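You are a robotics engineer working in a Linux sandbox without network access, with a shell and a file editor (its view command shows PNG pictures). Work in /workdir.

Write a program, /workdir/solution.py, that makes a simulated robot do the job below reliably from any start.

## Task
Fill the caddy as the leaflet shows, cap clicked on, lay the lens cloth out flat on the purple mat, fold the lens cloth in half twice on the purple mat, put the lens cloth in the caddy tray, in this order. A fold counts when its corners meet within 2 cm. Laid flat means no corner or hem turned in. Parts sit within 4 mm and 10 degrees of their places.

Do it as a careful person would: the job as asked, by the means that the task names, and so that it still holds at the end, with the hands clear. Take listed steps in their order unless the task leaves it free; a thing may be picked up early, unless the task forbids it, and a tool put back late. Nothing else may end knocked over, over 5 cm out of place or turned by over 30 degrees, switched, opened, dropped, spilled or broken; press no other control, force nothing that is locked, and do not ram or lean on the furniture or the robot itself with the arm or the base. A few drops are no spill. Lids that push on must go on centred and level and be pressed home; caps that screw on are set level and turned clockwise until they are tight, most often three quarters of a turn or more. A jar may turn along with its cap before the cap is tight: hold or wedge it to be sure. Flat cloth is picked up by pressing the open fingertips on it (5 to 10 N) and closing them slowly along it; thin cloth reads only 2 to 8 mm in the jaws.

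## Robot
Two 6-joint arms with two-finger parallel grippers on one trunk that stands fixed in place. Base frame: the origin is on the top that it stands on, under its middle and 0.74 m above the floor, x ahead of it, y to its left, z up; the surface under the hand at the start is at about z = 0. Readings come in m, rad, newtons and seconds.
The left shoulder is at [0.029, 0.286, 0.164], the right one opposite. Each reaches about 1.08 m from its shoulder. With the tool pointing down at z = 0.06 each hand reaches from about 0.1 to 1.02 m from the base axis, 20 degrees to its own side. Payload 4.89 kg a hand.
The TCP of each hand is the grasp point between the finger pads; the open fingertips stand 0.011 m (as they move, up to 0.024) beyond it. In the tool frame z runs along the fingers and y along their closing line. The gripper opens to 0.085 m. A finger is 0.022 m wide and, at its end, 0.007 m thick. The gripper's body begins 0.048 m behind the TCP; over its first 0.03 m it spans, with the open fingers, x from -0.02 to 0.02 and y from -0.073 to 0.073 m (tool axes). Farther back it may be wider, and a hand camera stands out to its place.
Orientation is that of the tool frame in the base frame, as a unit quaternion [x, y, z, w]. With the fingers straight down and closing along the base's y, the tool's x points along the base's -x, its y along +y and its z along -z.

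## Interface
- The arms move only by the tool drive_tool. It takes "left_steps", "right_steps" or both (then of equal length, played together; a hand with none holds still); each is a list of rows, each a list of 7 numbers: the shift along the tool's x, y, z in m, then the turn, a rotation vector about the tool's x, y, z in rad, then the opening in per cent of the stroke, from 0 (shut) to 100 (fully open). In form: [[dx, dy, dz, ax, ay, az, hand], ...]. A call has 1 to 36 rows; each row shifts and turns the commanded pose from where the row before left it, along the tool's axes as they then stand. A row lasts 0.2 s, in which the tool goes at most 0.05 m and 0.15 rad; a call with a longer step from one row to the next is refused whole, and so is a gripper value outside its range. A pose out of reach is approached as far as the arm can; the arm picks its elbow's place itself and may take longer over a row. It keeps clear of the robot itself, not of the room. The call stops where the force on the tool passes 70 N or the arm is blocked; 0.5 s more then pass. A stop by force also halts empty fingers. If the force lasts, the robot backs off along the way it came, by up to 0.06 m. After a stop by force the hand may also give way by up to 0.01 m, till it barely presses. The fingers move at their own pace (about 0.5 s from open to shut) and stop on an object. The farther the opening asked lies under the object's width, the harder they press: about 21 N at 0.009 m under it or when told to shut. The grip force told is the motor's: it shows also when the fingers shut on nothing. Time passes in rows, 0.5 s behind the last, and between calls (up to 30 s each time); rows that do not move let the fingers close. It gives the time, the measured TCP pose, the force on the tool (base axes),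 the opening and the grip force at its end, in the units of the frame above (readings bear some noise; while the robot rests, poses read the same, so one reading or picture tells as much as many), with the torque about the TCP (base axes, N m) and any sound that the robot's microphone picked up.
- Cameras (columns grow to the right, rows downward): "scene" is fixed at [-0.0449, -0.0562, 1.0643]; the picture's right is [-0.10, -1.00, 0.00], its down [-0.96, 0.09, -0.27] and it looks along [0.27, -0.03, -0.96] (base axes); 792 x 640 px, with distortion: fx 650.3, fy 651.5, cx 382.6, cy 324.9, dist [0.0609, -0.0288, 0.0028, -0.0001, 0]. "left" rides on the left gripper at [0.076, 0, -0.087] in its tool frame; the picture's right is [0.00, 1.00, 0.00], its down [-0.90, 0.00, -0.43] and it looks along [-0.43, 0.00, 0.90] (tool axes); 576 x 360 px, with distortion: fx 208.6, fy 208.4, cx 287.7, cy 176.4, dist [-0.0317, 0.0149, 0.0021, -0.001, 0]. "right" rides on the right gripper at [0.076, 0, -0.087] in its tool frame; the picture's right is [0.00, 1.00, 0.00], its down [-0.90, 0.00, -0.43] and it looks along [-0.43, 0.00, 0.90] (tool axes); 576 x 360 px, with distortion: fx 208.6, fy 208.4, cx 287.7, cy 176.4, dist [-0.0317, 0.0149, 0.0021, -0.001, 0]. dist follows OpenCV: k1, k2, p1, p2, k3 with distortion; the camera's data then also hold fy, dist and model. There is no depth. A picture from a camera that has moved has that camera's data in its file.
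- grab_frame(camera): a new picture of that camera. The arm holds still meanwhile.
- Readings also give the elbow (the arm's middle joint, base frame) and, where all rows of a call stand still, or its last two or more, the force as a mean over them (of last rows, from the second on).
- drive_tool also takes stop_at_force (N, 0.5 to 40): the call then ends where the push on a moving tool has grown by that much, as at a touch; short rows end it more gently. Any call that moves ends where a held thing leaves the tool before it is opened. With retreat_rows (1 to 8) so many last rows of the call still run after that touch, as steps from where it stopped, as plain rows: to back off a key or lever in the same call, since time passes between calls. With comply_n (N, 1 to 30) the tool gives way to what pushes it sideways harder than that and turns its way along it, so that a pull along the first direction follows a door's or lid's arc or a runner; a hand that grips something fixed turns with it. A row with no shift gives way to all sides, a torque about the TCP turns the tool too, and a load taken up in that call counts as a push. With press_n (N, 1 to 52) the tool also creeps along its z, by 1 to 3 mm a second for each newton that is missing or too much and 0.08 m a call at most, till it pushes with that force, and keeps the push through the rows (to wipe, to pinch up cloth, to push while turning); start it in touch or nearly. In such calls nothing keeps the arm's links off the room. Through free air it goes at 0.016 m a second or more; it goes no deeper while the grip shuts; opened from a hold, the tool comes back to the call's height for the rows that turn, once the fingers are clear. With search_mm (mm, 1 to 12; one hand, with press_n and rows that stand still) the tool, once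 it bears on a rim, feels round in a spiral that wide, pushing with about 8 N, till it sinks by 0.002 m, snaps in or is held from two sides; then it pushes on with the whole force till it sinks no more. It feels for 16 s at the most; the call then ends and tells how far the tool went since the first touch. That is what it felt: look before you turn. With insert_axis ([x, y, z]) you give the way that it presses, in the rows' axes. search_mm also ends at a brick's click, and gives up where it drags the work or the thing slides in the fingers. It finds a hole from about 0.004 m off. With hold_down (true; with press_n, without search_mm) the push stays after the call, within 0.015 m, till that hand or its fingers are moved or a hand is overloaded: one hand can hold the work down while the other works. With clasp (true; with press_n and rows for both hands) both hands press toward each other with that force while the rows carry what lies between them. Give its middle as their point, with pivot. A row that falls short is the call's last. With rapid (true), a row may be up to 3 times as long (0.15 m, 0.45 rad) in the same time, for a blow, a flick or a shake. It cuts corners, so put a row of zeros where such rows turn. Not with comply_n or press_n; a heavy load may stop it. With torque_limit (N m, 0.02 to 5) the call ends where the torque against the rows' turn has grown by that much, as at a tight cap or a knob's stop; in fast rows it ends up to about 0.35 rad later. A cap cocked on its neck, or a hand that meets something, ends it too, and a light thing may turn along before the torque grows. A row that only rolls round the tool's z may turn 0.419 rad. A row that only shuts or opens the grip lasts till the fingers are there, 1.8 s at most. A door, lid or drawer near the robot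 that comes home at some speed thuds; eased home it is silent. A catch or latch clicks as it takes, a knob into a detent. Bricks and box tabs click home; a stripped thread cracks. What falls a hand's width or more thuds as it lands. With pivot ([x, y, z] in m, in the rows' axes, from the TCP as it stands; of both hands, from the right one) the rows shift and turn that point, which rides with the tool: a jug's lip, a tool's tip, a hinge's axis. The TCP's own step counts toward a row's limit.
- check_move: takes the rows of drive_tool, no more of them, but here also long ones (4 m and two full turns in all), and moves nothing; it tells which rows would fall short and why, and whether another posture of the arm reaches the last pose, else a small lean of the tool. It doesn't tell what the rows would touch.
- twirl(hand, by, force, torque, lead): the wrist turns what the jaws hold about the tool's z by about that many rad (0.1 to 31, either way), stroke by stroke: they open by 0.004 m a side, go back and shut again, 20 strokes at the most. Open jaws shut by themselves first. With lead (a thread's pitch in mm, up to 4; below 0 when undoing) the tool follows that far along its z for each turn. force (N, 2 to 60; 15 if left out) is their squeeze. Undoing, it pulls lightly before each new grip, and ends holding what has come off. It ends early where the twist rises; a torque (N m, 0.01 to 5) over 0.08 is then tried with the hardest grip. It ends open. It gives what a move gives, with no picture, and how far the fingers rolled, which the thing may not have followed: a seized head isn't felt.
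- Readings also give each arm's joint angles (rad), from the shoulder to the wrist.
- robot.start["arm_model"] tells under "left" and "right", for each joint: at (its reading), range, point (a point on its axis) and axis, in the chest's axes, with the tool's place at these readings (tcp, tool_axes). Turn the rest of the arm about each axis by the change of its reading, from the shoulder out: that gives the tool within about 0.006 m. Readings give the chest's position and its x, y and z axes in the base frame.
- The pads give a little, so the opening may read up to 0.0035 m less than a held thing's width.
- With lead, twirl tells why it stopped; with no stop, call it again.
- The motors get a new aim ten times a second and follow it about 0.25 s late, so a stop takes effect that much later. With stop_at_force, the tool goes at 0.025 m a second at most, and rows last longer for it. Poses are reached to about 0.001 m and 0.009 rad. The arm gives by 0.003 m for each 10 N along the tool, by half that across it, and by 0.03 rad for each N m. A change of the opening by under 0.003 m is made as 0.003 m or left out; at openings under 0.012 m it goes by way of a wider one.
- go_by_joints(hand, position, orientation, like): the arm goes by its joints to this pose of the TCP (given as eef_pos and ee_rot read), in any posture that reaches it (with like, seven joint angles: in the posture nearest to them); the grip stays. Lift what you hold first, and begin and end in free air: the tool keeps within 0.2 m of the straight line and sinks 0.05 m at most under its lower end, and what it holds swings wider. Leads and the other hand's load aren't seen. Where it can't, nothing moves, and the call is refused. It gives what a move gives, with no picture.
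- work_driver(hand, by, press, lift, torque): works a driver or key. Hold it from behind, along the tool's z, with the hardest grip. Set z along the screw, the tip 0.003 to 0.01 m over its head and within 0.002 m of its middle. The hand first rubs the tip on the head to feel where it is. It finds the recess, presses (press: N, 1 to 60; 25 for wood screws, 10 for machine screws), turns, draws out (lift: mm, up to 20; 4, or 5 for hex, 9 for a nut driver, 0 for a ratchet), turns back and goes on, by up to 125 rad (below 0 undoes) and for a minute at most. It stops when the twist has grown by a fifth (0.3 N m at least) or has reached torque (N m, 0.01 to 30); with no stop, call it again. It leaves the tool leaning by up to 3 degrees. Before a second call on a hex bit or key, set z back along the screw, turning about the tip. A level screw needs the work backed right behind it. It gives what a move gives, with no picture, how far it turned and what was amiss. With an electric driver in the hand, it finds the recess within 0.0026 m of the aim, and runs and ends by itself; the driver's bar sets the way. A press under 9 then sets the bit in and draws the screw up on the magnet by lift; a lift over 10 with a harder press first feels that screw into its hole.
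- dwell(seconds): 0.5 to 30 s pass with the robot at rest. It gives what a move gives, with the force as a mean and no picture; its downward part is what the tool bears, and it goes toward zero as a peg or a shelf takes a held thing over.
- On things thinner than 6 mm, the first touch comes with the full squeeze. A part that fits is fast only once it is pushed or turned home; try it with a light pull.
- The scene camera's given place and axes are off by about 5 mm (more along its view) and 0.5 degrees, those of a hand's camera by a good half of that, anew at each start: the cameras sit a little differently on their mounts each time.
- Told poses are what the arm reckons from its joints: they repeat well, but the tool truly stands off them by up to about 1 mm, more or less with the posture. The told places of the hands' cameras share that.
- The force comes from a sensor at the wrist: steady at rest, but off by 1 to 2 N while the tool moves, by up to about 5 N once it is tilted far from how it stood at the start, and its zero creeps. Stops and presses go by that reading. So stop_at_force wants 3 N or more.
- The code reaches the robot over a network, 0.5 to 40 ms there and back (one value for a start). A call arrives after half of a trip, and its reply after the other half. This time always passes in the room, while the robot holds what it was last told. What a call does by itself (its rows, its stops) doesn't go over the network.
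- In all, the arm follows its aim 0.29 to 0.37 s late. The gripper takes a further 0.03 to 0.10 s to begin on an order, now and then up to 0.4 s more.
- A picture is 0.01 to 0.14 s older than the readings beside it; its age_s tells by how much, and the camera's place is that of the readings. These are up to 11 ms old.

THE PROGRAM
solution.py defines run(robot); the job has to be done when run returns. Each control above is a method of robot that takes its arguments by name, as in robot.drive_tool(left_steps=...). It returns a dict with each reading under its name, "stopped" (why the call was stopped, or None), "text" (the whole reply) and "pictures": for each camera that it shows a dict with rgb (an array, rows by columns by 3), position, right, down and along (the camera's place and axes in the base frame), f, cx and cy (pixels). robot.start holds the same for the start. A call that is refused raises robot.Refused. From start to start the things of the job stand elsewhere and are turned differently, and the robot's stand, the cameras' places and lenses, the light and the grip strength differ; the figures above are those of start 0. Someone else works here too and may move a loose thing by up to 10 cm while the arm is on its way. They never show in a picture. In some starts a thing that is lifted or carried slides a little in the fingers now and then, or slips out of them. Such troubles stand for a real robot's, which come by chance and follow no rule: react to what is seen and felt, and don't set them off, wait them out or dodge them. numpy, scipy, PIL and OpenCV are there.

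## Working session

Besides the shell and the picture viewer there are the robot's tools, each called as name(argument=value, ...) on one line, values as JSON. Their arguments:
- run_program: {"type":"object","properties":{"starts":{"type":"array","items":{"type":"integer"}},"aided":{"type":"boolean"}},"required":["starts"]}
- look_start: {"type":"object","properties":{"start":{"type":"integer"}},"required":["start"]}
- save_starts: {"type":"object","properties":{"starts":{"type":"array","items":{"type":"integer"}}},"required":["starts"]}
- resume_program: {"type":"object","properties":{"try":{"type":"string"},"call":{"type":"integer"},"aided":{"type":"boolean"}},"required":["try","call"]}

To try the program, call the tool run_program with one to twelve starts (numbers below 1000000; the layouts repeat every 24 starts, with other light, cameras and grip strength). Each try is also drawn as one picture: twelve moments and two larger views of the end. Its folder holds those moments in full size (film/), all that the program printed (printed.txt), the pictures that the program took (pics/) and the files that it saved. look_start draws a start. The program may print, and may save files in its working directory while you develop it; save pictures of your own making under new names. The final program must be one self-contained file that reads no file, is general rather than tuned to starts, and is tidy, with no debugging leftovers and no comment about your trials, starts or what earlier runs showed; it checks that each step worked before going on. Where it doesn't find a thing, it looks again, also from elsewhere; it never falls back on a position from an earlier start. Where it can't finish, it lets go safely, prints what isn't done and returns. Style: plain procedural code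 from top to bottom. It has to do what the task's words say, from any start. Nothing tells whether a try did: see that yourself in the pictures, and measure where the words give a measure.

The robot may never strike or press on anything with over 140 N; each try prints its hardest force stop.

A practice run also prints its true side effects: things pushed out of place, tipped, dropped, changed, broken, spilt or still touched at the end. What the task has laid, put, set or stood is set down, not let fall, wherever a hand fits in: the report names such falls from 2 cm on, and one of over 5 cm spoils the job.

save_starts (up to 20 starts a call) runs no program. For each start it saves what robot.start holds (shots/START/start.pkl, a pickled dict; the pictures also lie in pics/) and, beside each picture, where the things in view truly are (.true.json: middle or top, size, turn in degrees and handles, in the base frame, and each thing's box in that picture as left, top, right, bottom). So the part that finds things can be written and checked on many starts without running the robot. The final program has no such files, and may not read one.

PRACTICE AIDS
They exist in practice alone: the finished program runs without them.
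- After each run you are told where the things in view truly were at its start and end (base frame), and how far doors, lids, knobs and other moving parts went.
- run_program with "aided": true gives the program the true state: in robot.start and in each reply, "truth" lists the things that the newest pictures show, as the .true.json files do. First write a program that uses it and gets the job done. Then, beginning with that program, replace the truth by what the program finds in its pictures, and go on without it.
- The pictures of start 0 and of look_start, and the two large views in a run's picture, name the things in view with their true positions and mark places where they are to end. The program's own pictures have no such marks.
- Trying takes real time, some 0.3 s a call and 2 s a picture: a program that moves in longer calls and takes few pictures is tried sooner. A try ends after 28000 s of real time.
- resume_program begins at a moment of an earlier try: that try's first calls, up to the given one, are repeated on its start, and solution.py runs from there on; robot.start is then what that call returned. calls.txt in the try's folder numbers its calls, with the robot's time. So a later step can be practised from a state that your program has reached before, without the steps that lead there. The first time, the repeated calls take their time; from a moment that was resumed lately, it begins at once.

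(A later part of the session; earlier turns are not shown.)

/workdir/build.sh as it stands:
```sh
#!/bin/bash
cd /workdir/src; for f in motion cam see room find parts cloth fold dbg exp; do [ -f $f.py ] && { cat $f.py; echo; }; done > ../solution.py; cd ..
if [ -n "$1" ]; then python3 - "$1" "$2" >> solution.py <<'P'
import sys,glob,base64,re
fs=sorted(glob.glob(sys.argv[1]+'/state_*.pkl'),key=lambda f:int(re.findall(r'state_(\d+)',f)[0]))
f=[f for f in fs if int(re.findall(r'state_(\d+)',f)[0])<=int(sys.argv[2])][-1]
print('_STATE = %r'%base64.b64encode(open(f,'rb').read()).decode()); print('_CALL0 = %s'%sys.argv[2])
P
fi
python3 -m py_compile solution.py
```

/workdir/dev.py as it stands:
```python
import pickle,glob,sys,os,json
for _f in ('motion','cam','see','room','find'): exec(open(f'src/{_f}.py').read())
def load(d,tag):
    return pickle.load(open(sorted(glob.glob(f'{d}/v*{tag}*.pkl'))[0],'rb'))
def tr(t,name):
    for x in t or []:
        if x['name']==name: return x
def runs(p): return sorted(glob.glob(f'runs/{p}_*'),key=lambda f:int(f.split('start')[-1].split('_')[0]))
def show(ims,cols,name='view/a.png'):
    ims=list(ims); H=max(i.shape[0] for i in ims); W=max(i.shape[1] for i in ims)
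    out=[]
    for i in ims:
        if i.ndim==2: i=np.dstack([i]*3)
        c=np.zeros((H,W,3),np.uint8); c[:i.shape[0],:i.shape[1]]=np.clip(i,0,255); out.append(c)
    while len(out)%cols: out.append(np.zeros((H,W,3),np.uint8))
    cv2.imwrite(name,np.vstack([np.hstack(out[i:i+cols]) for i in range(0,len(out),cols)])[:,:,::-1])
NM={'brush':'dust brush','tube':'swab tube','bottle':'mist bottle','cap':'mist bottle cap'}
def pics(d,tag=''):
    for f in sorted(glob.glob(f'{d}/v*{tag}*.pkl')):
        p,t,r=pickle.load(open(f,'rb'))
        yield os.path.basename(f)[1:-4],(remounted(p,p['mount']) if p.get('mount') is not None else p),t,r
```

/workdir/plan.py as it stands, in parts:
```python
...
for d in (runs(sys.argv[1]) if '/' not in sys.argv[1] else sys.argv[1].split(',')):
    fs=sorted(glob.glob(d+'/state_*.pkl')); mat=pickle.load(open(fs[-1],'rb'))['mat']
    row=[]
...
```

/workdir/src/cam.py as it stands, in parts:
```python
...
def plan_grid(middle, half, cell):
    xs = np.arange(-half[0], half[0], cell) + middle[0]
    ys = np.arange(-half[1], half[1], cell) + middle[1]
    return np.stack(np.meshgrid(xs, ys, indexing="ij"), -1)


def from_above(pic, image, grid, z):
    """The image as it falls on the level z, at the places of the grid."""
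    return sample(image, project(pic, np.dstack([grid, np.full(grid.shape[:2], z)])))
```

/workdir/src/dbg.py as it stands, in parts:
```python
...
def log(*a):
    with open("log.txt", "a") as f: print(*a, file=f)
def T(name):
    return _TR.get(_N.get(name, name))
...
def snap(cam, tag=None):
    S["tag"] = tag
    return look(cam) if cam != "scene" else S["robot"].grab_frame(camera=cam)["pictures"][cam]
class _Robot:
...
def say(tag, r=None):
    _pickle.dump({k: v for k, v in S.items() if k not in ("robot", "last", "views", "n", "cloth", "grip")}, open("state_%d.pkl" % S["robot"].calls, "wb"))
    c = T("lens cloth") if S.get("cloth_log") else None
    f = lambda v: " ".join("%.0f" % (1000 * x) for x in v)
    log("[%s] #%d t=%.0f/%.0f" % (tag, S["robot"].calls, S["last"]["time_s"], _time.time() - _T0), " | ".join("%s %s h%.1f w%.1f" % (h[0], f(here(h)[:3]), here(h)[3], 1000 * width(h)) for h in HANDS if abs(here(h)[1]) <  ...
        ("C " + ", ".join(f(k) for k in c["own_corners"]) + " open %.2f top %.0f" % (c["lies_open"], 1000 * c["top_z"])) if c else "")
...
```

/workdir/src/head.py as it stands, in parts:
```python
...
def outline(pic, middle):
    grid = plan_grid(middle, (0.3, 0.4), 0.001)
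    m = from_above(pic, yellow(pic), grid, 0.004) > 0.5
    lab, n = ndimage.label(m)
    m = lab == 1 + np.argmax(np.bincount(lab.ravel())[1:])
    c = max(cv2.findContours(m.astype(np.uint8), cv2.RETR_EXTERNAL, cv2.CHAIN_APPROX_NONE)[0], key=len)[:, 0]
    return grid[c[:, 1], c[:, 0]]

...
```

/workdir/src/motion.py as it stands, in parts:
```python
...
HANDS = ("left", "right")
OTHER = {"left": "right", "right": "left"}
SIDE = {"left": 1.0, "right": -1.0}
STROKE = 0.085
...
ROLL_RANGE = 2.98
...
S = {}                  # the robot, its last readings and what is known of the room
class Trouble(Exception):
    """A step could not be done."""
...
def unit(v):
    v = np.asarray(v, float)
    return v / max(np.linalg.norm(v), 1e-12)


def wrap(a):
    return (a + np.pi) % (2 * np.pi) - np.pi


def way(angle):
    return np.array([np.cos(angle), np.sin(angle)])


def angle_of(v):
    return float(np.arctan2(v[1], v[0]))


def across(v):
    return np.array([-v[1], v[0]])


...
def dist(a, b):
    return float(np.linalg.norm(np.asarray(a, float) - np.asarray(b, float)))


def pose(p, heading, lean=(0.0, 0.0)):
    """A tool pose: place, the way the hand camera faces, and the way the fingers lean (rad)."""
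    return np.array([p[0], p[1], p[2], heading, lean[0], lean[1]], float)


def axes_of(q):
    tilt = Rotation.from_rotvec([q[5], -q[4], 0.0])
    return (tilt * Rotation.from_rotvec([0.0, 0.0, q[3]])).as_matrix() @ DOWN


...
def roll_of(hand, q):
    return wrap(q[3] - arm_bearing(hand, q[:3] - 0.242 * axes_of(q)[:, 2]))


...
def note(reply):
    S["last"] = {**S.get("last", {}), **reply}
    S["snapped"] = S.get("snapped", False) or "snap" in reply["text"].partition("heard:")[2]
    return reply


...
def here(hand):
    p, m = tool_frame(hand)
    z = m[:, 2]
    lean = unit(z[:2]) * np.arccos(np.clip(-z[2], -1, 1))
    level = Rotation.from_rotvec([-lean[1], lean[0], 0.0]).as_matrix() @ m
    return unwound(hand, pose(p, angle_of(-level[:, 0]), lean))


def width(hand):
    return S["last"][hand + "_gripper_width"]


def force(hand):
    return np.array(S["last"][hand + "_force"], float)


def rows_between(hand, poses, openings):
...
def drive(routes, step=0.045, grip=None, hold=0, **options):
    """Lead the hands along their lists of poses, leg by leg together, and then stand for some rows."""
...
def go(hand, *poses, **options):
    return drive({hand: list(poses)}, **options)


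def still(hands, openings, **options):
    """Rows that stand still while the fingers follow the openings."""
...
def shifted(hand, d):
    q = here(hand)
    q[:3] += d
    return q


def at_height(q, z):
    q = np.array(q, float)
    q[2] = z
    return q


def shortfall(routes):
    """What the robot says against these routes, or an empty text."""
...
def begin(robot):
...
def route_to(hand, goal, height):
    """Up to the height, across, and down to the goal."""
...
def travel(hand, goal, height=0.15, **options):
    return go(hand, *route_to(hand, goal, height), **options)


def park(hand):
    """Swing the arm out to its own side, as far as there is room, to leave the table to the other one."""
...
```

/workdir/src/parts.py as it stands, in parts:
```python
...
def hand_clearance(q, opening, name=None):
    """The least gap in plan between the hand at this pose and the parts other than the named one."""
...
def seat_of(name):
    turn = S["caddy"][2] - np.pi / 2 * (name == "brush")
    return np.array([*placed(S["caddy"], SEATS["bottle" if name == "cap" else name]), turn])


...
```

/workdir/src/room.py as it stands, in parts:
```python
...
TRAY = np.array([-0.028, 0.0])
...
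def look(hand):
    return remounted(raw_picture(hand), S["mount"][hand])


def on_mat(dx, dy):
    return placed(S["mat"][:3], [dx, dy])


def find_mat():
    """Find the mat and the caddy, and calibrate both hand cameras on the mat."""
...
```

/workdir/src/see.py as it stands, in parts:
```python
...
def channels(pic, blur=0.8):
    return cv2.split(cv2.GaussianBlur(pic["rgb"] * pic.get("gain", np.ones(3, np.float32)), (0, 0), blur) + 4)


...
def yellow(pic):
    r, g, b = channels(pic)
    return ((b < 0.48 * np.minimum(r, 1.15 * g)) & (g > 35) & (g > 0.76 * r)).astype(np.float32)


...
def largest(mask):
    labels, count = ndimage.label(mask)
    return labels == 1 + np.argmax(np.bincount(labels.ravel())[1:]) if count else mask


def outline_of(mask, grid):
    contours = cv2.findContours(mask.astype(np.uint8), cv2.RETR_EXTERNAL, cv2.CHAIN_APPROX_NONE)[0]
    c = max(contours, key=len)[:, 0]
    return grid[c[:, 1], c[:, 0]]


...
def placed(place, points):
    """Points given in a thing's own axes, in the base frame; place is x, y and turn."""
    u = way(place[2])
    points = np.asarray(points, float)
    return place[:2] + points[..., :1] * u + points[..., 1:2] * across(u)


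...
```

```bash
cd /workdir && cp src/cloth.py /tmp/cloth_old.py && cp src/fold.py /tmp/fold_old.py && cat > src/cloth.py <<'E'
# ---------------------------------------------------------------- seeing the cloth

SIDE_SEEN = 0.266       # between neighbouring corners of the flat cloth's outline, which rounds them a little
DIAGONAL_SEEN = 0.376
FLAT_AREA = 0.0725
STEP = 0.002            # spacing of the points of an outline


def cloth_outline(pic, z=0.004):
    """The cloth's outline in plan, anticlockwise and evenly spaced, or None."""
    grid = plan_grid(on_mat(-0.08, 0.0), (0.42, 0.5), 0.001)
    mask = largest(from_above(pic, cv2.GaussianBlur(yellow(pic), (0, 0), 0.7), grid, z) > 0.5)
    if mask.sum() < 2000:
        return None
    line = ndimage.gaussian_filter1d(outline_of(mask, grid), 1.5, axis=0, mode="wrap")
    line = line if area_of(line) > 0 else line[::-1]
    run = np.append(0, np.cumsum(np.linalg.norm(np.diff(line, axis=0, append=line[:1]), axis=1)))
    even = np.arange(0, run[-1], STEP)
    return np.stack([np.interp(even, run[:-1], line[:, k], period=run[-1]) for k in (0, 1)], -1)


def area_of(line):
    following = np.roll(line, -1, 0)
    return float(np.sum(line[:, 0] * following[:, 1] - line[:, 1] * following[:, 0]) / 2)


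def tips_of(line):
    """The outline's convex corners: their indices and inner angles."""
    back, ahead = (np.roll(line, k * 15, 0) - np.roll(line, k * 3, 0) for k in (1, -1))
    angle = (np.arctan2(back[:, 1], back[:, 0]) - np.arctan2(ahead[:, 1], ahead[:, 0])) % (2 * np.pi)
    a, b = np.roll(line, 10, 0) - line, np.roll(line, -10, 0) - line
    sharp = (np.arctan2(a[:, 1], a[:, 0]) - np.arctan2(b[:, 1], b[:, 0])) % (2 * np.pi)
    peaks = np.flatnonzero((sharp == ndimage.minimum_filter1d(sharp, 21, mode="wrap")) & (sharp < 2.6))
    return {i: angle[i] for i in peaks}


def corners_of(line):
    """The corners of a box-like outline: near right, far right, far left, near left."""
    turn = wrap(4 * np.radians(cv2.minAreaRect(line.astype(np.float32))[2])) / 4
    return np.array([line[np.argmax(line @ way(turn + k))] for k in np.radians([-135, -45, 45, 135])])


def inside(line, points):
    contour = line.astype(np.float32)
    return np.array([cv2.pointPolygonTest(contour, (float(x), float(y)), False) > 0 for x, y in points])


def over_mat(points, margin=0.0):
    own = placed(np.array([0, 0, -S["mat"][2]]), np.asarray(points) - S["mat"][:2])
    return np.all(np.abs(own) < S["mat"][3:5] / 2 - margin, axis=-1)


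def stand_by(hand):
    return pose([*on_mat(0.08, 0.38 * SIDE[hand]), 0.3], -1.57 if hand == "left" else 0.0)


def raised(hand, z):
    return at_height(here(hand), max(z, here(hand)[2]))


def view_cloth():
    """With both hands off it, the cloth's outline as seen from above the mat."""
    drive({"left": [raised("left", 0.16), stand_by("left")],
           "right": [raised("right", 0.16), pose([*on_mat(-0.01, 0.0), 0.36], 0.0)]}, grip=STROKE)
    line = cloth_outline(look("right"))
    debug_view(line)
    return line


def find_heap():
    """The cloth's outline from close above it, wherever on the table it lies."""
    park("left")
    for dx, dy, z, heading in ((-0.1, 0.17, 0.25, 2.3), (0.0, 0.0, 0.36, 0.0), (0.1, 0.25, 0.36, 0.0), (0.1, -0.25, 0.36, 0.0)):
        travel("right", pose([*on_mat(dx, dy), z], heading), 0.2, grip=STROKE)
        line = cloth_outline(look("right"), 0.012)
        if line is None:
            continue
        for heading in (2.6, 1.6, 0.0):
            above = pose([*(line.mean(0) + [0.06, -0.01] if heading else line.mean(0) + [0.03, 0.0]), 0.2], heading)
            if not shortfall({"right": route_to("right", above, 0.2)}):
                travel("right", above, 0.2)
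                closer = cloth_outline(look("right"), 0.012)
                return line if closer is None else closer
        return line
    raise Trouble("the lens cloth was not found")


# ---------------------------------------------------------------- holding the cloth

TOUCH = 0.026           # height of the TCP when the shut fingertips touch the mat
PINCH = 0.04            # opening from which the fingers gather a ridge of cloth


def has_cloth(hand):
    return width(hand) > 0.0008


def has_room(q, opening):
    """Whether the hand at this pose clears the parts, its camera over the mat where it would be low."""
    camera = q[:2] - 0.1 * way(q[3])
    return hand_clearance(q, opening) > 0.006 and over_mat(camera, -0.05)


def approach(goals):
    return {h: [raised(h, 0.14), at_height(q, 0.14), q] for h, q in goals.items()}


def come_over(goals, opening):
    drive({h: route[:2] for h, route in approach(goals).items()}, grip=opening)


def press_down(hands, newtons=6):
    """Let the fingertips sink till they bear on what is under them."""
    for _ in range(3):
        still(hands, {h: [S["grip"][h]] * 4 for h in hands}, press_n=newtons)
        if all(force(h)[2] > newtons / 2 for h in hands):
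            return


def pinch(goals, opening=PINCH, tries=3):
    """Press the open fingertips on the cloth and shut them; a hand that stays empty tries again, wider."""
    for _ in range(tries):
        hands = list(goals)
        drive({h: [at_height(q, q[2] + 0.03), at_height(q, q[2] + 0.004)] for h, q in goals.items()}, grip=opening)
        press_down(hands)
        still(hands, [0.0] * 2, press_n=6)
        drive({h: [shifted(h, [0, 0, 0.02])] for h in hands}, hold=1)
        say("pinch")
        goals = {h: q for h, q in goals.items() if not has_cloth(h)}
        if not goals:
            return True
        opening += 0.008
    return False


def release(hands):
    """Open the fingers and rise."""
    still(hands, [0.03] * 2)
    drive({h: [shifted(h, [0, 0, 0.008])] for h in hands})
    drive({h: [shifted(h, [0, 0, 0.03]), at_height(here(h), 0.14)] for h in hands}, grip=0.04)


def move_pair(*stands, **options):
    return drive({h: [stand[h] for stand in stands] for h in HANDS}, **options)


def good_footing(line, xy, heading, opening):
    """Whether both fingertips come down on the cloth, and on one level: the mat's edge is a step."""
    marks = [placed(np.array([*xy, heading]), [[s, side * (opening / 2 + t)] for s in (-0.009, -0.003, 0.003, 0.009) for t in (0.0, 0.005)])
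             for side in (-1, 1)]
    return (all(inside(line, mark).mean() >= 0.6 for mark in marks)
            and all(len({over_mat(mark, margin).any() for mark in marks}) == 1 for margin in (-0.003, 0.003)))


def beside_tip(line, tip, sense):
    """A pinch on the edge that leaves this tip in the given sense, as near to the tip as there is footing."""
    for run in range(14, 40, 2):
        a, b = (line[(tip + sense * k) % len(line)] for k in (run - 11, run + 13))
        inward = sense * across(unit(b - a))
        for depth in (0.007, 0.012):
            spot = (a + b) / 2 + depth * inward
            if good_footing(line, spot, angle_of(inward), PINCH):
                return pose([*spot, TOUCH], angle_of(-inward))
    return None


def flipped(q, half_turns):
    return q + np.array([0, 0, 0, np.pi * half_turns, 0, 0])


def missed_before(xy):
    return sum(dist(xy, spot) < 0.015 for spot in S["missed"])


# ---------------------------------------------------------------- laying the cloth flat

def draw_out():
    """Pinch the heap beside one of its tips, let it hang, and draw it out as a tail over the mat."""
    for _ in range(3):
        line = find_heap()
        pinches = [(angle, beside_tip(line, tip, sense)) for tip, angle in tips_of(line).items() for sense in (1, -1)]
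        options = [(angle - 8 * q[0] + 3 * missed_before(q[:2]), flipped(q, k)) for angle, q in pinches if q is not None for k in (0, 1)]
        for _, q in sorted(options, key=lambda option: option[0]):
            if (abs(roll_of("right", q)) < ROLL_RANGE - 0.1 and hand_clearance(q, PINCH) > 0.006
                    and not shortfall({"right": route_to("right", q, 0.14)})):
                travel("right", at_height(q, 0.14), grip=PINCH)
                if pinch({"right": q}, tries=2):
                    go("right", at_height(here("right"), 0.44))
                    go("right", pose([*on_mat(0.0, 0.24), 0.44], 0.0), hold=2)
                    go("right", pose([*on_mat(-0.03, -0.13), TOUCH + 0.008], 0.0), step=0.035)
                    release(["right"])
                    travel("left", stand_by("left"), 0.3)
                    S["trail"], S["missed"] = np.array([0.0, 1.0]), []
                    return
                S["missed"].append(q[:2])
                release(["right"])
                break
    raise Trouble("the lens cloth could not be picked up")


def edge_options(line):
    """Pairs of the outline's tips, best first: the more they look like the ends of one hem, the better."""
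    tips, options = tips_of(line), []
    for i, first in tips.items():
        for j, second in tips.items():
            length = dist(line[i], line[j])
            arc = np.roll(line, -i, 0)[:(j - i) % len(line) + 1]
            if not 0.17 < length < 0.31 or len(arc) * STEP > 1.6 * length:
                continue
            bulge = np.abs((arc - line[i]) @ across(unit(line[i] - line[j]))).max()
            behind = sorted((line @ S["trail"]).max() - line[[i, j]] @ S["trail"])
            options.append((abs(SIDE_SEEN - length) / 0.02 + bulge / 0.012 + (abs(first - 1.57) + abs(second - 1.57)) / 0.5
                            + behind[0] / 0.015 + behind[1] / 0.15, i, j))
    return sorted(options)


def plan_spread(line):
    """Pinches for both hands at the ends of an edge, and the sense in which to lay the cloth; or None."""
    plans = []
    for cost, i, j in edge_options(line)[:6]:
        ends = [beside_tip(line, i, 1), beside_tip(line, j, -1)]
        if any(q is None for q in ends) or dist(ends[0][:2], ends[1][:2]) < 0.14:
            continue
        for order, sense in ((ends, -1), (ends[::-1], 1)):
            turn = wrap(angle_of(order[0][:2] - order[1][:2]) - np.pi / 2)
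            for flips in ((0, 0), (0, 1), (1, 0), (1, 1)):
                goals = {h: flipped(q, k) for h, q, k in zip(HANDS, order, flips)}
                laid = {h: pose([*on_mat(0.12 * sense, 0.02 + 0.11 * SIDE[h]), TOUCH], q[3] - turn) for h, q in goals.items()}
                roll = max(max(abs(roll_of(h, q) - t * turn) for t in (0, 1)) for h, q in goals.items())
                if abs(turn) < 1.9 and roll < ROLL_RANGE - 0.15 and all(hand_clearance(q, PINCH) > 0.006 for q in [*goals.values(), *laid.values()]):
                    plans.append((cost + 0.3 * abs(turn) + 0.3 * sum(flips) + 3 * sum(missed_before(q[:2]) for q in ends)
                                  + sum(not has_room(q, PINCH) for q in [*goals.values(), *laid.values()]), goals, sense))
    for cost, goals, sense in sorted(plans, key=lambda plan: plan[0])[:16]:
        if not shortfall(approach(goals)):
            log("plan %.1f" % cost, sense)
            return goals, sense
    return None


def spread(goals, sense):
    """Lift the cloth by the ends of an edge, draw it taut, and lay it down trailing over the mat."""
    come_over(goals, PINCH)
    if not pinch(goals):
        S["missed"] += [q[:2] for h, q in goals.items() if not has_cloth(h)]
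        drive({h: [shifted(h, [0, 0, -0.015])] for h in HANDS})
        return release(HANDS)
    a, b = here("left")[:2], here("right")[:2]
    span, turn = dist(a, b), wrap(angle_of(a - b) - np.pi / 2)
    headings = {h: here(h)[3] - turn for h in HANDS}

    def stand(middle, z, span, turn=S["mat"][2]):
        return {h: pose([*(middle + SIDE[h] * span / 2 * way(np.pi / 2 + turn)), z], headings[h] + turn) for h in HANDS}

    start, over = on_mat(-0.16 * sense, 0.02), ((a + b) / 2 + on_mat(0.0, 0.02)) / 2
    move_pair(stand(over, 0.2, span, turn * 0.8), stand((over + start) / 2, 0.33, span - 0.005, turn * 0.4),
              stand(start, 0.33, span - 0.01), hold=2)
    say("taut", move_pair(stand(start, 0.33, 0.4), step=0.004, stop_at_force=3.0))
    span = dist(here("left")[:2], here("right")[:2]) - 0.007 if all(has_cloth(h) for h in HANDS) else 0.2
    y = max(0.015, span / 2 - 0.11)
    move_pair(stand(start, 0.33, span))
    move_pair(stand(start, 0.28, span), stand(on_mat(0.075 * sense, y), 0.075, span),
              stand(on_mat(0.125 * sense, y), 0.055, span), stand(on_mat(0.125 * sense, y), TOUCH + 0.004, span), step=0.025)
    say("laid")
    still(HANDS, [0.0] * 2, press_n=3)
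    still(HANDS, [0.03] * 2, press_n=3)
    move_pair({h: shifted(h, [0, SIDE[h] * 0.025, 0]) for h in HANDS}, step=0.006, press_n=3)
    release(HANDS)
    S["trail"], S["missed"] = np.array([-sense, 0.0]), []


def draw_along(spots, shifts):
    """Press two hands' fingertips lightly on the cloth at the spots and draw them along it; False where the arms can't."""
    plans = [{h: (pose([*spots[k], TOUCH], S["mat"][2] + np.pi * flip), shifts[k]) for h, k, flip in zip(HANDS, order, flips)}
             for order in ((0, 1), (1, 0)) for flips in ((0, 0), (0, 1), (1, 0), (1, 1))]

    def cost(plan):
        (left, _), (right, _) = plan.values()
        return (right[1] - left[1] + 0.02 * (abs(roll_of("left", left)) + abs(roll_of("right", right)))
                + (not has_room(left, 0.03)) + (not has_room(right, 0.03)))

    for plan in sorted(plans, key=cost):
        goals = {h: q for h, (q, _) in plan.items()}
        if cost(plan) < 0.8 and not shortfall(approach(goals)):
            come_over(goals, 0.03)
            move_pair({h: at_height(q, TOUCH + 0.005) for h, q in goals.items()})
            press_down(HANDS, 3)
            move_pair({h: shifted(h, [*shift, 0.0]) for h, (_, shift) in plan.items()}, step=0.005, press_n=3)
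            move_pair({h: shifted(h, [0, 0, 0.008]) for h in HANDS})
            move_pair({h: shifted(h, [0, 0, 0.04]) for h in HANDS}, grip=0.04)
            say("drawn")
            return True
    return False


def lacks_of(c):
    """By how much each pair of corners lies closer together than on the flat cloth."""
    return {(i, j): (DIAGONAL_SEEN if j == i + 2 else SIDE_SEEN) - dist(c[i], c[j]) for i in range(4) for j in range(i + 1, 4)}


def stretch(line):
    """Draw apart the two corners that lie most too close together."""
    c = corners_of(line)
    lacks = lacks_of(c)
    for pair in sorted(lacks, key=lacks.get, reverse=True)[:2]:
        spots = [c[k] + placed(S["mat"][:3] * [0, 0, 1], np.sign(c.mean(0) - c[k]) * [0.014, 0.022]) for k in pair]
        apart = unit(c[pair[0]] - c[pair[1]]) * (0.6 * max(lacks[pair], 0.0) + 0.006)
        home = on_mat(-0.005, 0.015) - c.mean(0)
        home *= not over_mat(c, 0.005).all()
        if draw_along(spots, [home + apart, home - apart]):
            return True
    return False


def lies_flat(line):
    c = corners_of(line)
    return area_of(line) > 0.98 * FLAT_AREA and max(lacks_of(c).values()) < 0.008 and over_mat(c).all()


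def lay_flat():
    """Spread and stretch the cloth till its outline is the whole square; gives that outline."""
    stretches, idle = 0, 0
    for _ in range(40):
        line = view_cloth()
        if line is None or over_mat(line).mean() < 0.5 or idle > 2:
            draw_out()
            idle = 0
        elif lies_flat(line):
            return line
        elif (stretches < 5 and area_of(line) > 0.84 * FLAT_AREA and max(lacks_of(corners_of(line)).values()) < 0.045
              and stretch(line)):
            stretches += 1
        elif plan := plan_spread(line):
            spread(*plan)
            stretches, idle = 0, idle + 1 if S["missed"] else 0
        else:
            draw_out()
        debug_time()
    raise Trouble("the lens cloth could not be laid flat")
E
cat > src/fold.py <<'E'
# ---------------------------------------------------------------- folding

HALF = 0.137            # width of the cloth folded evenly, as it is seen from its open edge
STRIP = 0.012           # the lower layer is left this much longer, so that it can be pinched


def crossing(line, a, b):
    """Where the straight line from a to b meets the outline at its two ends."""
    u = unit(b - a)
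    s = (line[np.abs((line - a) @ across(u)) < 0.015] - a) @ u
    return [a + u * np.median(s[half]) for half in (s < np.mean(s), s >= np.mean(s))]


def view_edge(spot, inward):
    """A slanting picture of the cloth's edge at this spot, from outside."""
    drive({"left": [raised("left", 0.16), stand_by("left")], "right": [raised("right", 0.16)] * 2}, grip=STROKE)
    travel("right", pose([*(spot + 0.045 * inward), 0.1], angle_of(inward), 0.3 * inward), 0.14)
    return look("right")


def hem_inset(pic, spot, inward):
    """How far inside the edge at this spot an upper layer's hem casts its line of shadow, or None."""
    depths, run = np.arange(-0.012, 0.06, 0.0005), np.arange(-0.024, 0.025, 0.002)
    r, g, _ = channels(pic, 0.5)
    mask, darkest, inset = yellow(pic), 0.08, None
    for slope in np.arange(-0.2, 0.21, 0.05):
        grid = spot + (depths[:, None, None] + slope * run[:, None]) * inward + run[:, None] * across(inward)
        light = np.log(from_above(pic, r + g, grid, 0.004) + 1).mean(1)
        cloth = from_above(pic, mask, grid, 0.004).mean(1) > 0.5
        shadow = (ndimage.grey_closing(light, 11) - light) * (np.cumsum(cloth) > 4)
        if shadow.max() > darkest:
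            darkest, inset = shadow.max(), depths[shadow.argmax()] - depths[cloth.argmax()]
    return inset


def carry_and_lay(crease, drag):
    """Lift the cloth by its fold line, and lay it down trailing so that the line ends at that place."""
    held = {h: here(h) for h in HANDS}
    a, b = (q[:2] for q in held.values())
    turn = wrap(2 * (angle_of(across(drag)) - angle_of(a - b))) / 2
    spin = np.array([0, 0, turn])

    def stand(back, z):
        return {h: pose([*(crease - back * drag + placed(spin, q[:2] - (a + b) / 2)), z], q[3] + turn, placed(spin, q[4:]))
                for h, q in held.items()}

    move_pair({h: at_height(q, 0.17) for h, q in held.items()}, stand(0.17, 0.17), step=0.02, hold=2)
    say("hang")
    move_pair(stand(0.17, 0.15), stand(0.02, 0.05), stand(0.0, TOUCH + 0.005), step=0.015)
    say("laid")
    release(HANDS)


def fold_on(goals, opening, crease, drag):
    """Pinch both ends of a fold line and fold the cloth on it; tells whether both hands got hold."""
    come_over(goals, opening)
    if not pinch(goals, opening, 2):
        drive({h: [shifted(h, [0, 0, -0.015])] for h in HANDS})
        release(HANDS)
        return False
    snap("left", "held"); snap("right", "held"); say("held")
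    carry_and_lay(crease, drag)
    return True


def first_fold(line):
    """Fold the flat cloth on the line between the middles of its side hems, the crease toward the robot."""
    c = corners_of(line)
    ends = dict(zip(("right", "left"), crossing(line, (c[0] + c[1]) / 2, (c[2] + c[3]) / 2)))
    u = unit(ends["left"] - ends["right"])
    goals = {h: pose([*(ends[h] - SIDE[h] * 0.011 * u), TOUCH], angle_of(-u)) for h in HANDS}
    return fold_on(goals, 0.036, on_mat(-0.075, 0.02), way(S["mat"][2] + np.pi))


def set_strip():
    """Slide the upper layer till an even strip of the lower one shows at the open edge; gives the outline, or None."""
    inward = way(S["mat"][2] + np.pi)
    edge = on_mat(0.055, 0.02)
    for _ in range(6):
        pic = view_edge(edge, inward)
        line = cloth_outline(pic)
        if line is None:
            return None
        c = corners_of(line)
        if not (0.25 < dist(c[1], c[2]) < 0.3 and 0.033 < area_of(line) < 0.046):
            return None
        edge, inward = (c[1] + c[2]) / 2, across(unit(c[2] - c[1]))
        sections = [crossing(line, spot, spot + inward) for spot in (edge + side * 0.075 * across(inward) for side in (1, -1))]
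        strips = [hem_inset(pic, hem, inward) or min(0.0, 2 * (HALF - dist(hem, crease))) for hem, crease in sections]
        log("strips", np.round(1000 * np.array(strips), 1), "widths", [round(1000 * dist(*s), 1) for s in sections]); say("strip")
        if -0.002 < np.mean(strips) - STRIP < 0.003 and abs(strips[0] - strips[1]) < 0.005:
            return line
        pulls = np.clip(1.25 * (STRIP - np.array(strips)), -0.025, 0.025)
        spots = [crease - 0.04 * inward if np.mean(pulls) > 0 else hem + (strip + 0.025) * inward
                 for (hem, crease), strip in zip(sections, strips)]
        if not draw_along(spots, [pull * inward for pull in pulls]):
            return None
    return None


def leaning_on(spot, inward, lean):
    """The pose, camera outward and fingers leaning inward, at which the fingertips' outer ends touch the spot."""
    reach = 0.011 * np.cos(lean) - 0.023 * np.sin(lean)
    return pose([*(spot + reach * inward), TOUCH + 0.002], angle_of(inward), lean * inward)


def second_fold(line):
    """Fold the doubled cloth across, held by its crease and by the lower layer's strip; the new crease toward the caddy."""
    c = corners_of(line)
    middle, inward = (c[1] + c[2]) / 2, across(unit(c[2] - c[1]))
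    hem, crease = crossing(line, middle, middle + inward)
    lean, out = debug_variant()
    goals = {"left": leaning_on(hem - out * inward, inward, lean), "right": leaning_on(crease - 0.01 * inward, -inward, 0.2)}
    travel("right", at_height(goals["right"], 0.14), 0.14)
    return fold_on(goals, 0.036, on_mat(-0.02, -0.06), way(S["mat"][2] - np.pi / 2))


# ---------------------------------------------------------------- into the tray

def on_fingertip(spot, z, inward, opening, heading):
    """The pose with the inner fingertip on the folded cloth at this spot and the outer one down on the mat."""
    lean = min(0.3, np.arcsin(0.005 / (opening + 0.007)))
    q = pose([*spot, z], heading, lean * inward)
    q[:3] -= opening / 2 * np.append(np.cos(lean) * inward, np.sin(lean)) + (0.024 - 1.5 * opening ** 2) * axes_of(q)[:, 2]
    return q


def grip_crease(hand, edge, inward, heading):
    """Hold the folded cloth down with one finger and sweep its crease up against that one with the other."""
    spot = edge + 0.024 * inward
    q = on_fingertip(spot, 0.007, inward, 0.036, heading)
    travel(hand, at_height(q, q[2] + 0.004), 0.14, grip=0.036)
    press_down([hand], 4)
    z = 0.007 + here(hand)[2] - q[2]
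    log("grip z %.4f" % z)
    openings = [0.032, 0.028, 0.024, 0.02, 0.016, 0.012, 0.012]
    poses = [on_fingertip(spot, z, inward, opening, heading) for opening in openings]
    note(S["robot"].drive_tool(**{hand + "_steps": rows_between(hand, poses, [0.036] + openings[:-1])}))
    say("swept"); log(force(hand))
    go(hand, on_fingertip(spot, z, inward, 0.006, heading), grip=0.0, hold=1)
    say("shut"); log(force(hand))
    go(hand, shifted(hand, [0, 0, 0.02]), hold=1)
    say("gripped")
    return has_cloth(hand)


def into_tray(line):
    """Draw the folded cloth by its last crease over the caddy's rim and into the tray."""
    c = corners_of(line)
    edge, far = crossing(line, (c[0] + c[1]) / 2, (c[2] + c[3]) / 2)
    inward = unit(far - edge)
    tray, along = placed(S["caddy"], TRAY), way(S["caddy"][2] + np.pi / 2)
    for hand, flip in (("right", 0), ("right", 1), ("left", 1), ("left", 0)):
        heading, final = angle_of(-across(inward)) + np.pi * flip, S["caddy"][2] + np.pi * flip
        route = [pose([*(edge - 0.02 * inward), 0.06], heading), pose([*(tray + 0.11 * along), 0.075], final),
                 pose([*(tray - 0.05 * along), 0.065], final), pose([*(tray - 0.058 * along), TOUCH + 0.008], final)]
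        park(OTHER[hand])
        if not shortfall({hand: route_to(hand, route[0], 0.14) + route[1:]}):
            break
    else:
        raise Trouble("the caddy tray is out of reach")
    if grip_crease(hand, edge, inward, heading):
        snap(hand, "grip")
        go(hand, *route, step=0.012)
        say("in tray")
    release([hand])
E
cat >> src/dbg.py <<'E'
class _Enough(Exception): pass
def debug_view(line):
    say("view")
    if line is not None:
        c = corners_of(line); log("   area %.3f" % (area_of(line) / FLAT_AREA), "lacks", [int(round(1000 * v)) for v in lacks_of(c).values()])
def debug_time():
    if S["last"]["time_s"] > S.get("limit", 1e9): raise _Enough()
def debug_variant():
    V = [(0.3, 0.002), (0.3, -0.002), (0.45, 0.0)]
    S["variant"] = (S.get("variant", int(1e4 * abs(S["mat"][2]) * 7)) + 1) % len(V); log("VARIANT", V[S["variant"]])
    return V[S["variant"]]
def spread_of():
    c = np.array(T("lens cloth")["own_corners"])[:, :2]
    return 1000 * max(dist(a, b) for a in c for b in c)
E
cat > src/exp.py <<'E'
def run(robot):
    begin(_Robot(robot))
    S["limit"], S["missed"] = 520, []
    try:
        find_mat()
        S["parts"] = {n: seat_of(n) for n in ("bottle", "tube")}; S["cloth_log"] = True
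        while True:
            draw_out()
            line = lay_flat(); log("STAGE flat", T("lens cloth")["lies_open"])
            if first_fold(line):
                line = set_strip(); log("STAGE strip", line is not None)
                if line is not None and second_fold(line):
                    line = view_cloth(); log("STAGE fold2 %.0f" % spread_of())
                    c = corners_of(line)
                    S["tag"] = "sideY"; view_edge((c[2] + c[3]) / 2, way(S["mat"][2] - np.pi / 2))
                    S["tag"] = "sideX"; view_edge((c[2] + c[1]) / 2, way(S["mat"][2] + np.pi))
                    if spread_of() < 36:
                        into_tray(line)
                        travel("left", stand_by("left"), 0.3)
                        travel("right", pose([*placed(S["caddy"], [0.04, 0.0]), 0.24], 0.0), 0.2, grip=STROKE); snap("right", "tray"); say("tray"); log("STAGE tray %.0f" % spread_of())
                        break
            debug_time()
    except Trouble as e:
        log("TROUBLE", e); print("TROUBLE", e)
    except _Enough:
        pass
    say("end")
E
./build.sh && python3 - <<'E'
import json,glob
for s in range(24):
    t=json.load(open(glob.glob(f'shots/{s}/pics/*scene*.true.json')[0]))
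    t=t if isinstance(t,list) else t.get('things',t)
    m=[x for x in t if x['name']=='purple mat']
    print(s,[round(v,2) for v in (m[0].get('top') or m[0].get('centre'))[:2]] if m else None,end='; ')
E
```

```text
0 [0.33, -0.04]; 1 [0.38, -0.39]; 2 [0.38, -0.09]; 3 [0.38, -0.09]; 4 [0.33, -0.04]; 5 [0.33, -0.04]; 6 [0.33, -0.04]; 7 [0.38, 0.01]; 8 [0.38, 0.01]; 9 [0.33, -0.04]; 10 None; 11 [0.38, 0.01]; 12 [0.38, 0.01]; 13 [0.38, 0.01]; 14 [0.38, 0.01]; 15 [0.38, -0.09]; 16 [0.33, -0.04]; 17 None; 18 [0.38, 0.01]; 19 [0.33, -0.04]; 20 [0.38, 0.01]; 21 [0.38, 0.01]; 22 [0.33, -0.04]; 23 [0.38, -0.04]; 
```

```bash
cd /workdir && cat > /tmp/t2.py <<'E'
exec(open('dev.py').read())
for f in ('parts','cloth','fold'): exec(open(f'src/{f}.py').read())
import time
log=lambda *a:None
shortfall=lambda r:""
approach=lambda g:g
S['base']={h: np.array([0.06, 0.42 * SIDE[h]]) for h in HANDS}
ims=[]
for d in runs('021')[:6]:
    st=pickle.load(open(sorted(glob.glob(d+'/state_*.pkl'))[-1],'rb')); S['mat']=st['mat']; S['caddy']=st['caddy']
    S['parts']={n: seat_of(n) for n in ("bottle", "tube")}; S['missed']=[]; S['trail']=np.array([0,1.])
    for k,(n,p,t,r) in enumerate(pics(d,'view_cloth')):
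        if k>4: break
        t0=time.time(); line=cloth_outline(p); plan=plan_spread(line)
        g=plan_grid(S['mat'][:2],(0.21,0.21),0.002); im=from_above(p,p['rgb'],g,0.004).copy()
        if plan:
            for h,q in plan[0].items():
                for s in (-1,1):
                    m=placed(q[[0,1,3]],[[-.011,s*.02],[.011,s*.02],[.011,s*.027],[-.011,s*.027]])
                    cv2.polylines(im,[((m-g[0,0])/.002)[:,::-1].round().astype(np.int32)],True,(255,0,0) if h=='left' else (0,0,255))
            S['trail']=np.array([-plan[1],0.])
        cv2.putText(im,'%.1fs'%(time.time()-t0),(3,14),0,0.5,(255,0,0),1)
        ims.append(im)
show(ims,10)
E
python3 /tmp/t2.py && python3 -m pyflakes solution.py 2>&1 | head
```

```text
python3.13: No module named pyflakes
```

View /workdir/view/a.png

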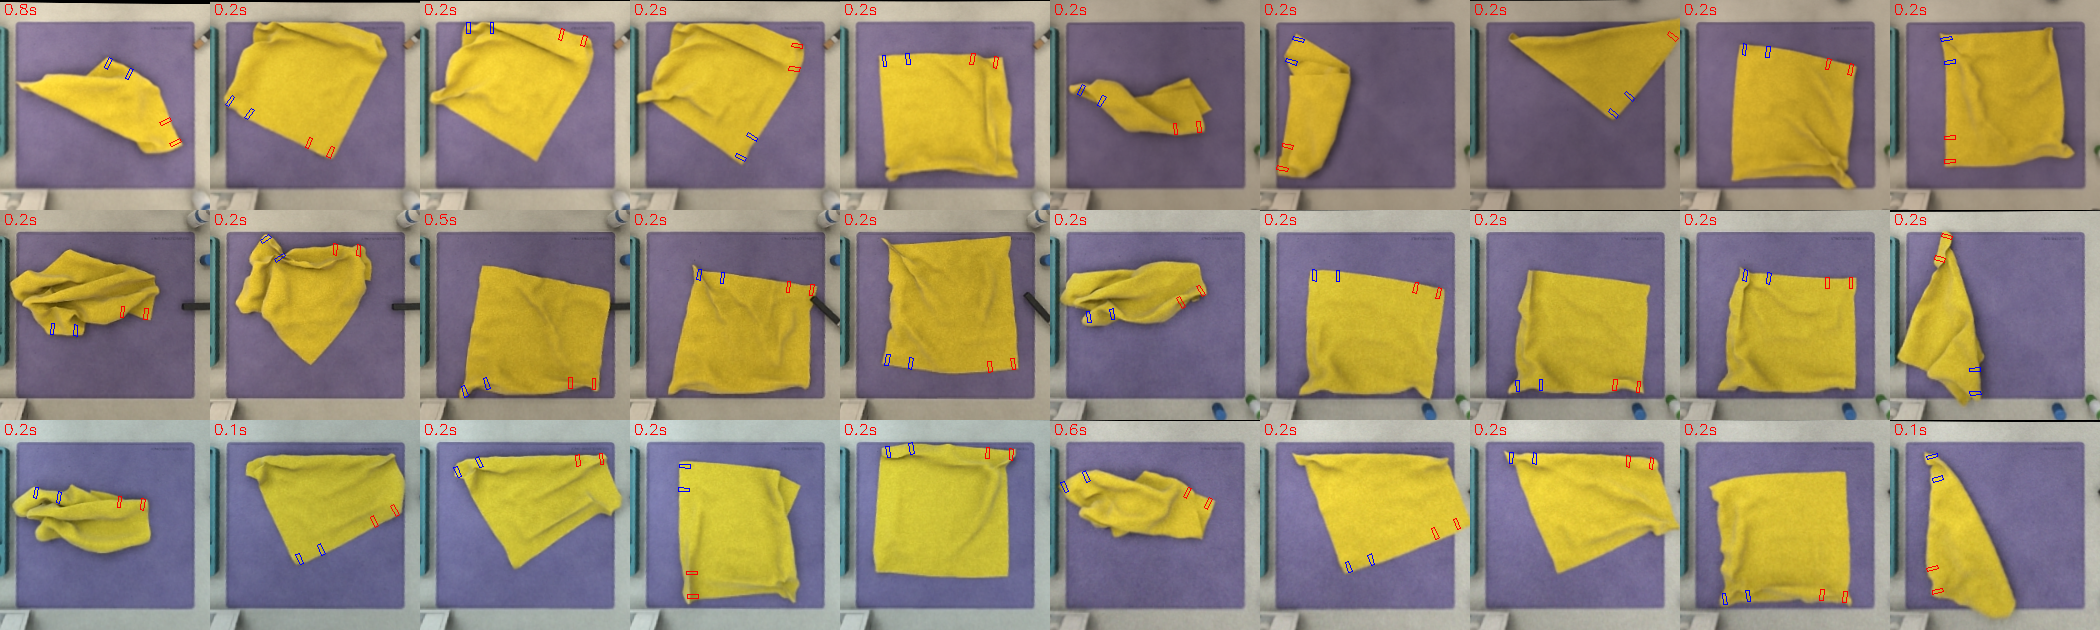

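```bash
cd /workdir && cat > lint.py <<'E'
import ast,builtins,sys,symtable
src=open(sys.argv[1] if len(sys.argv)>1 else 'solution.py').read()
top=symtable.symtable(src,'s','exec'); known={s.get_name() for s in top.get_symbols() if s.is_assigned() or s.is_imported()}|set(dir(builtins))
used=set()
def walk(t):
    for s in t.get_symbols():
        if s.is_referenced() and (s.is_global() or t is top):
            used.add(s.get_name())
            if s.get_name() not in known: print('UNDEFINED',s.get_name(),'in',t.get_name())
    for c in t.get_children(): walk(c)
walk(top)
print('unused:',sorted(n for n in known-set(dir(builtins))-used))
E
python3 lint.py
```

```text
UNDEFINED _STATE in restore
UNDEFINED _CALL0 in restore
unused: ['UP', 'at', 'fill_caddy', 'on_level', 'restore', 'run']
```

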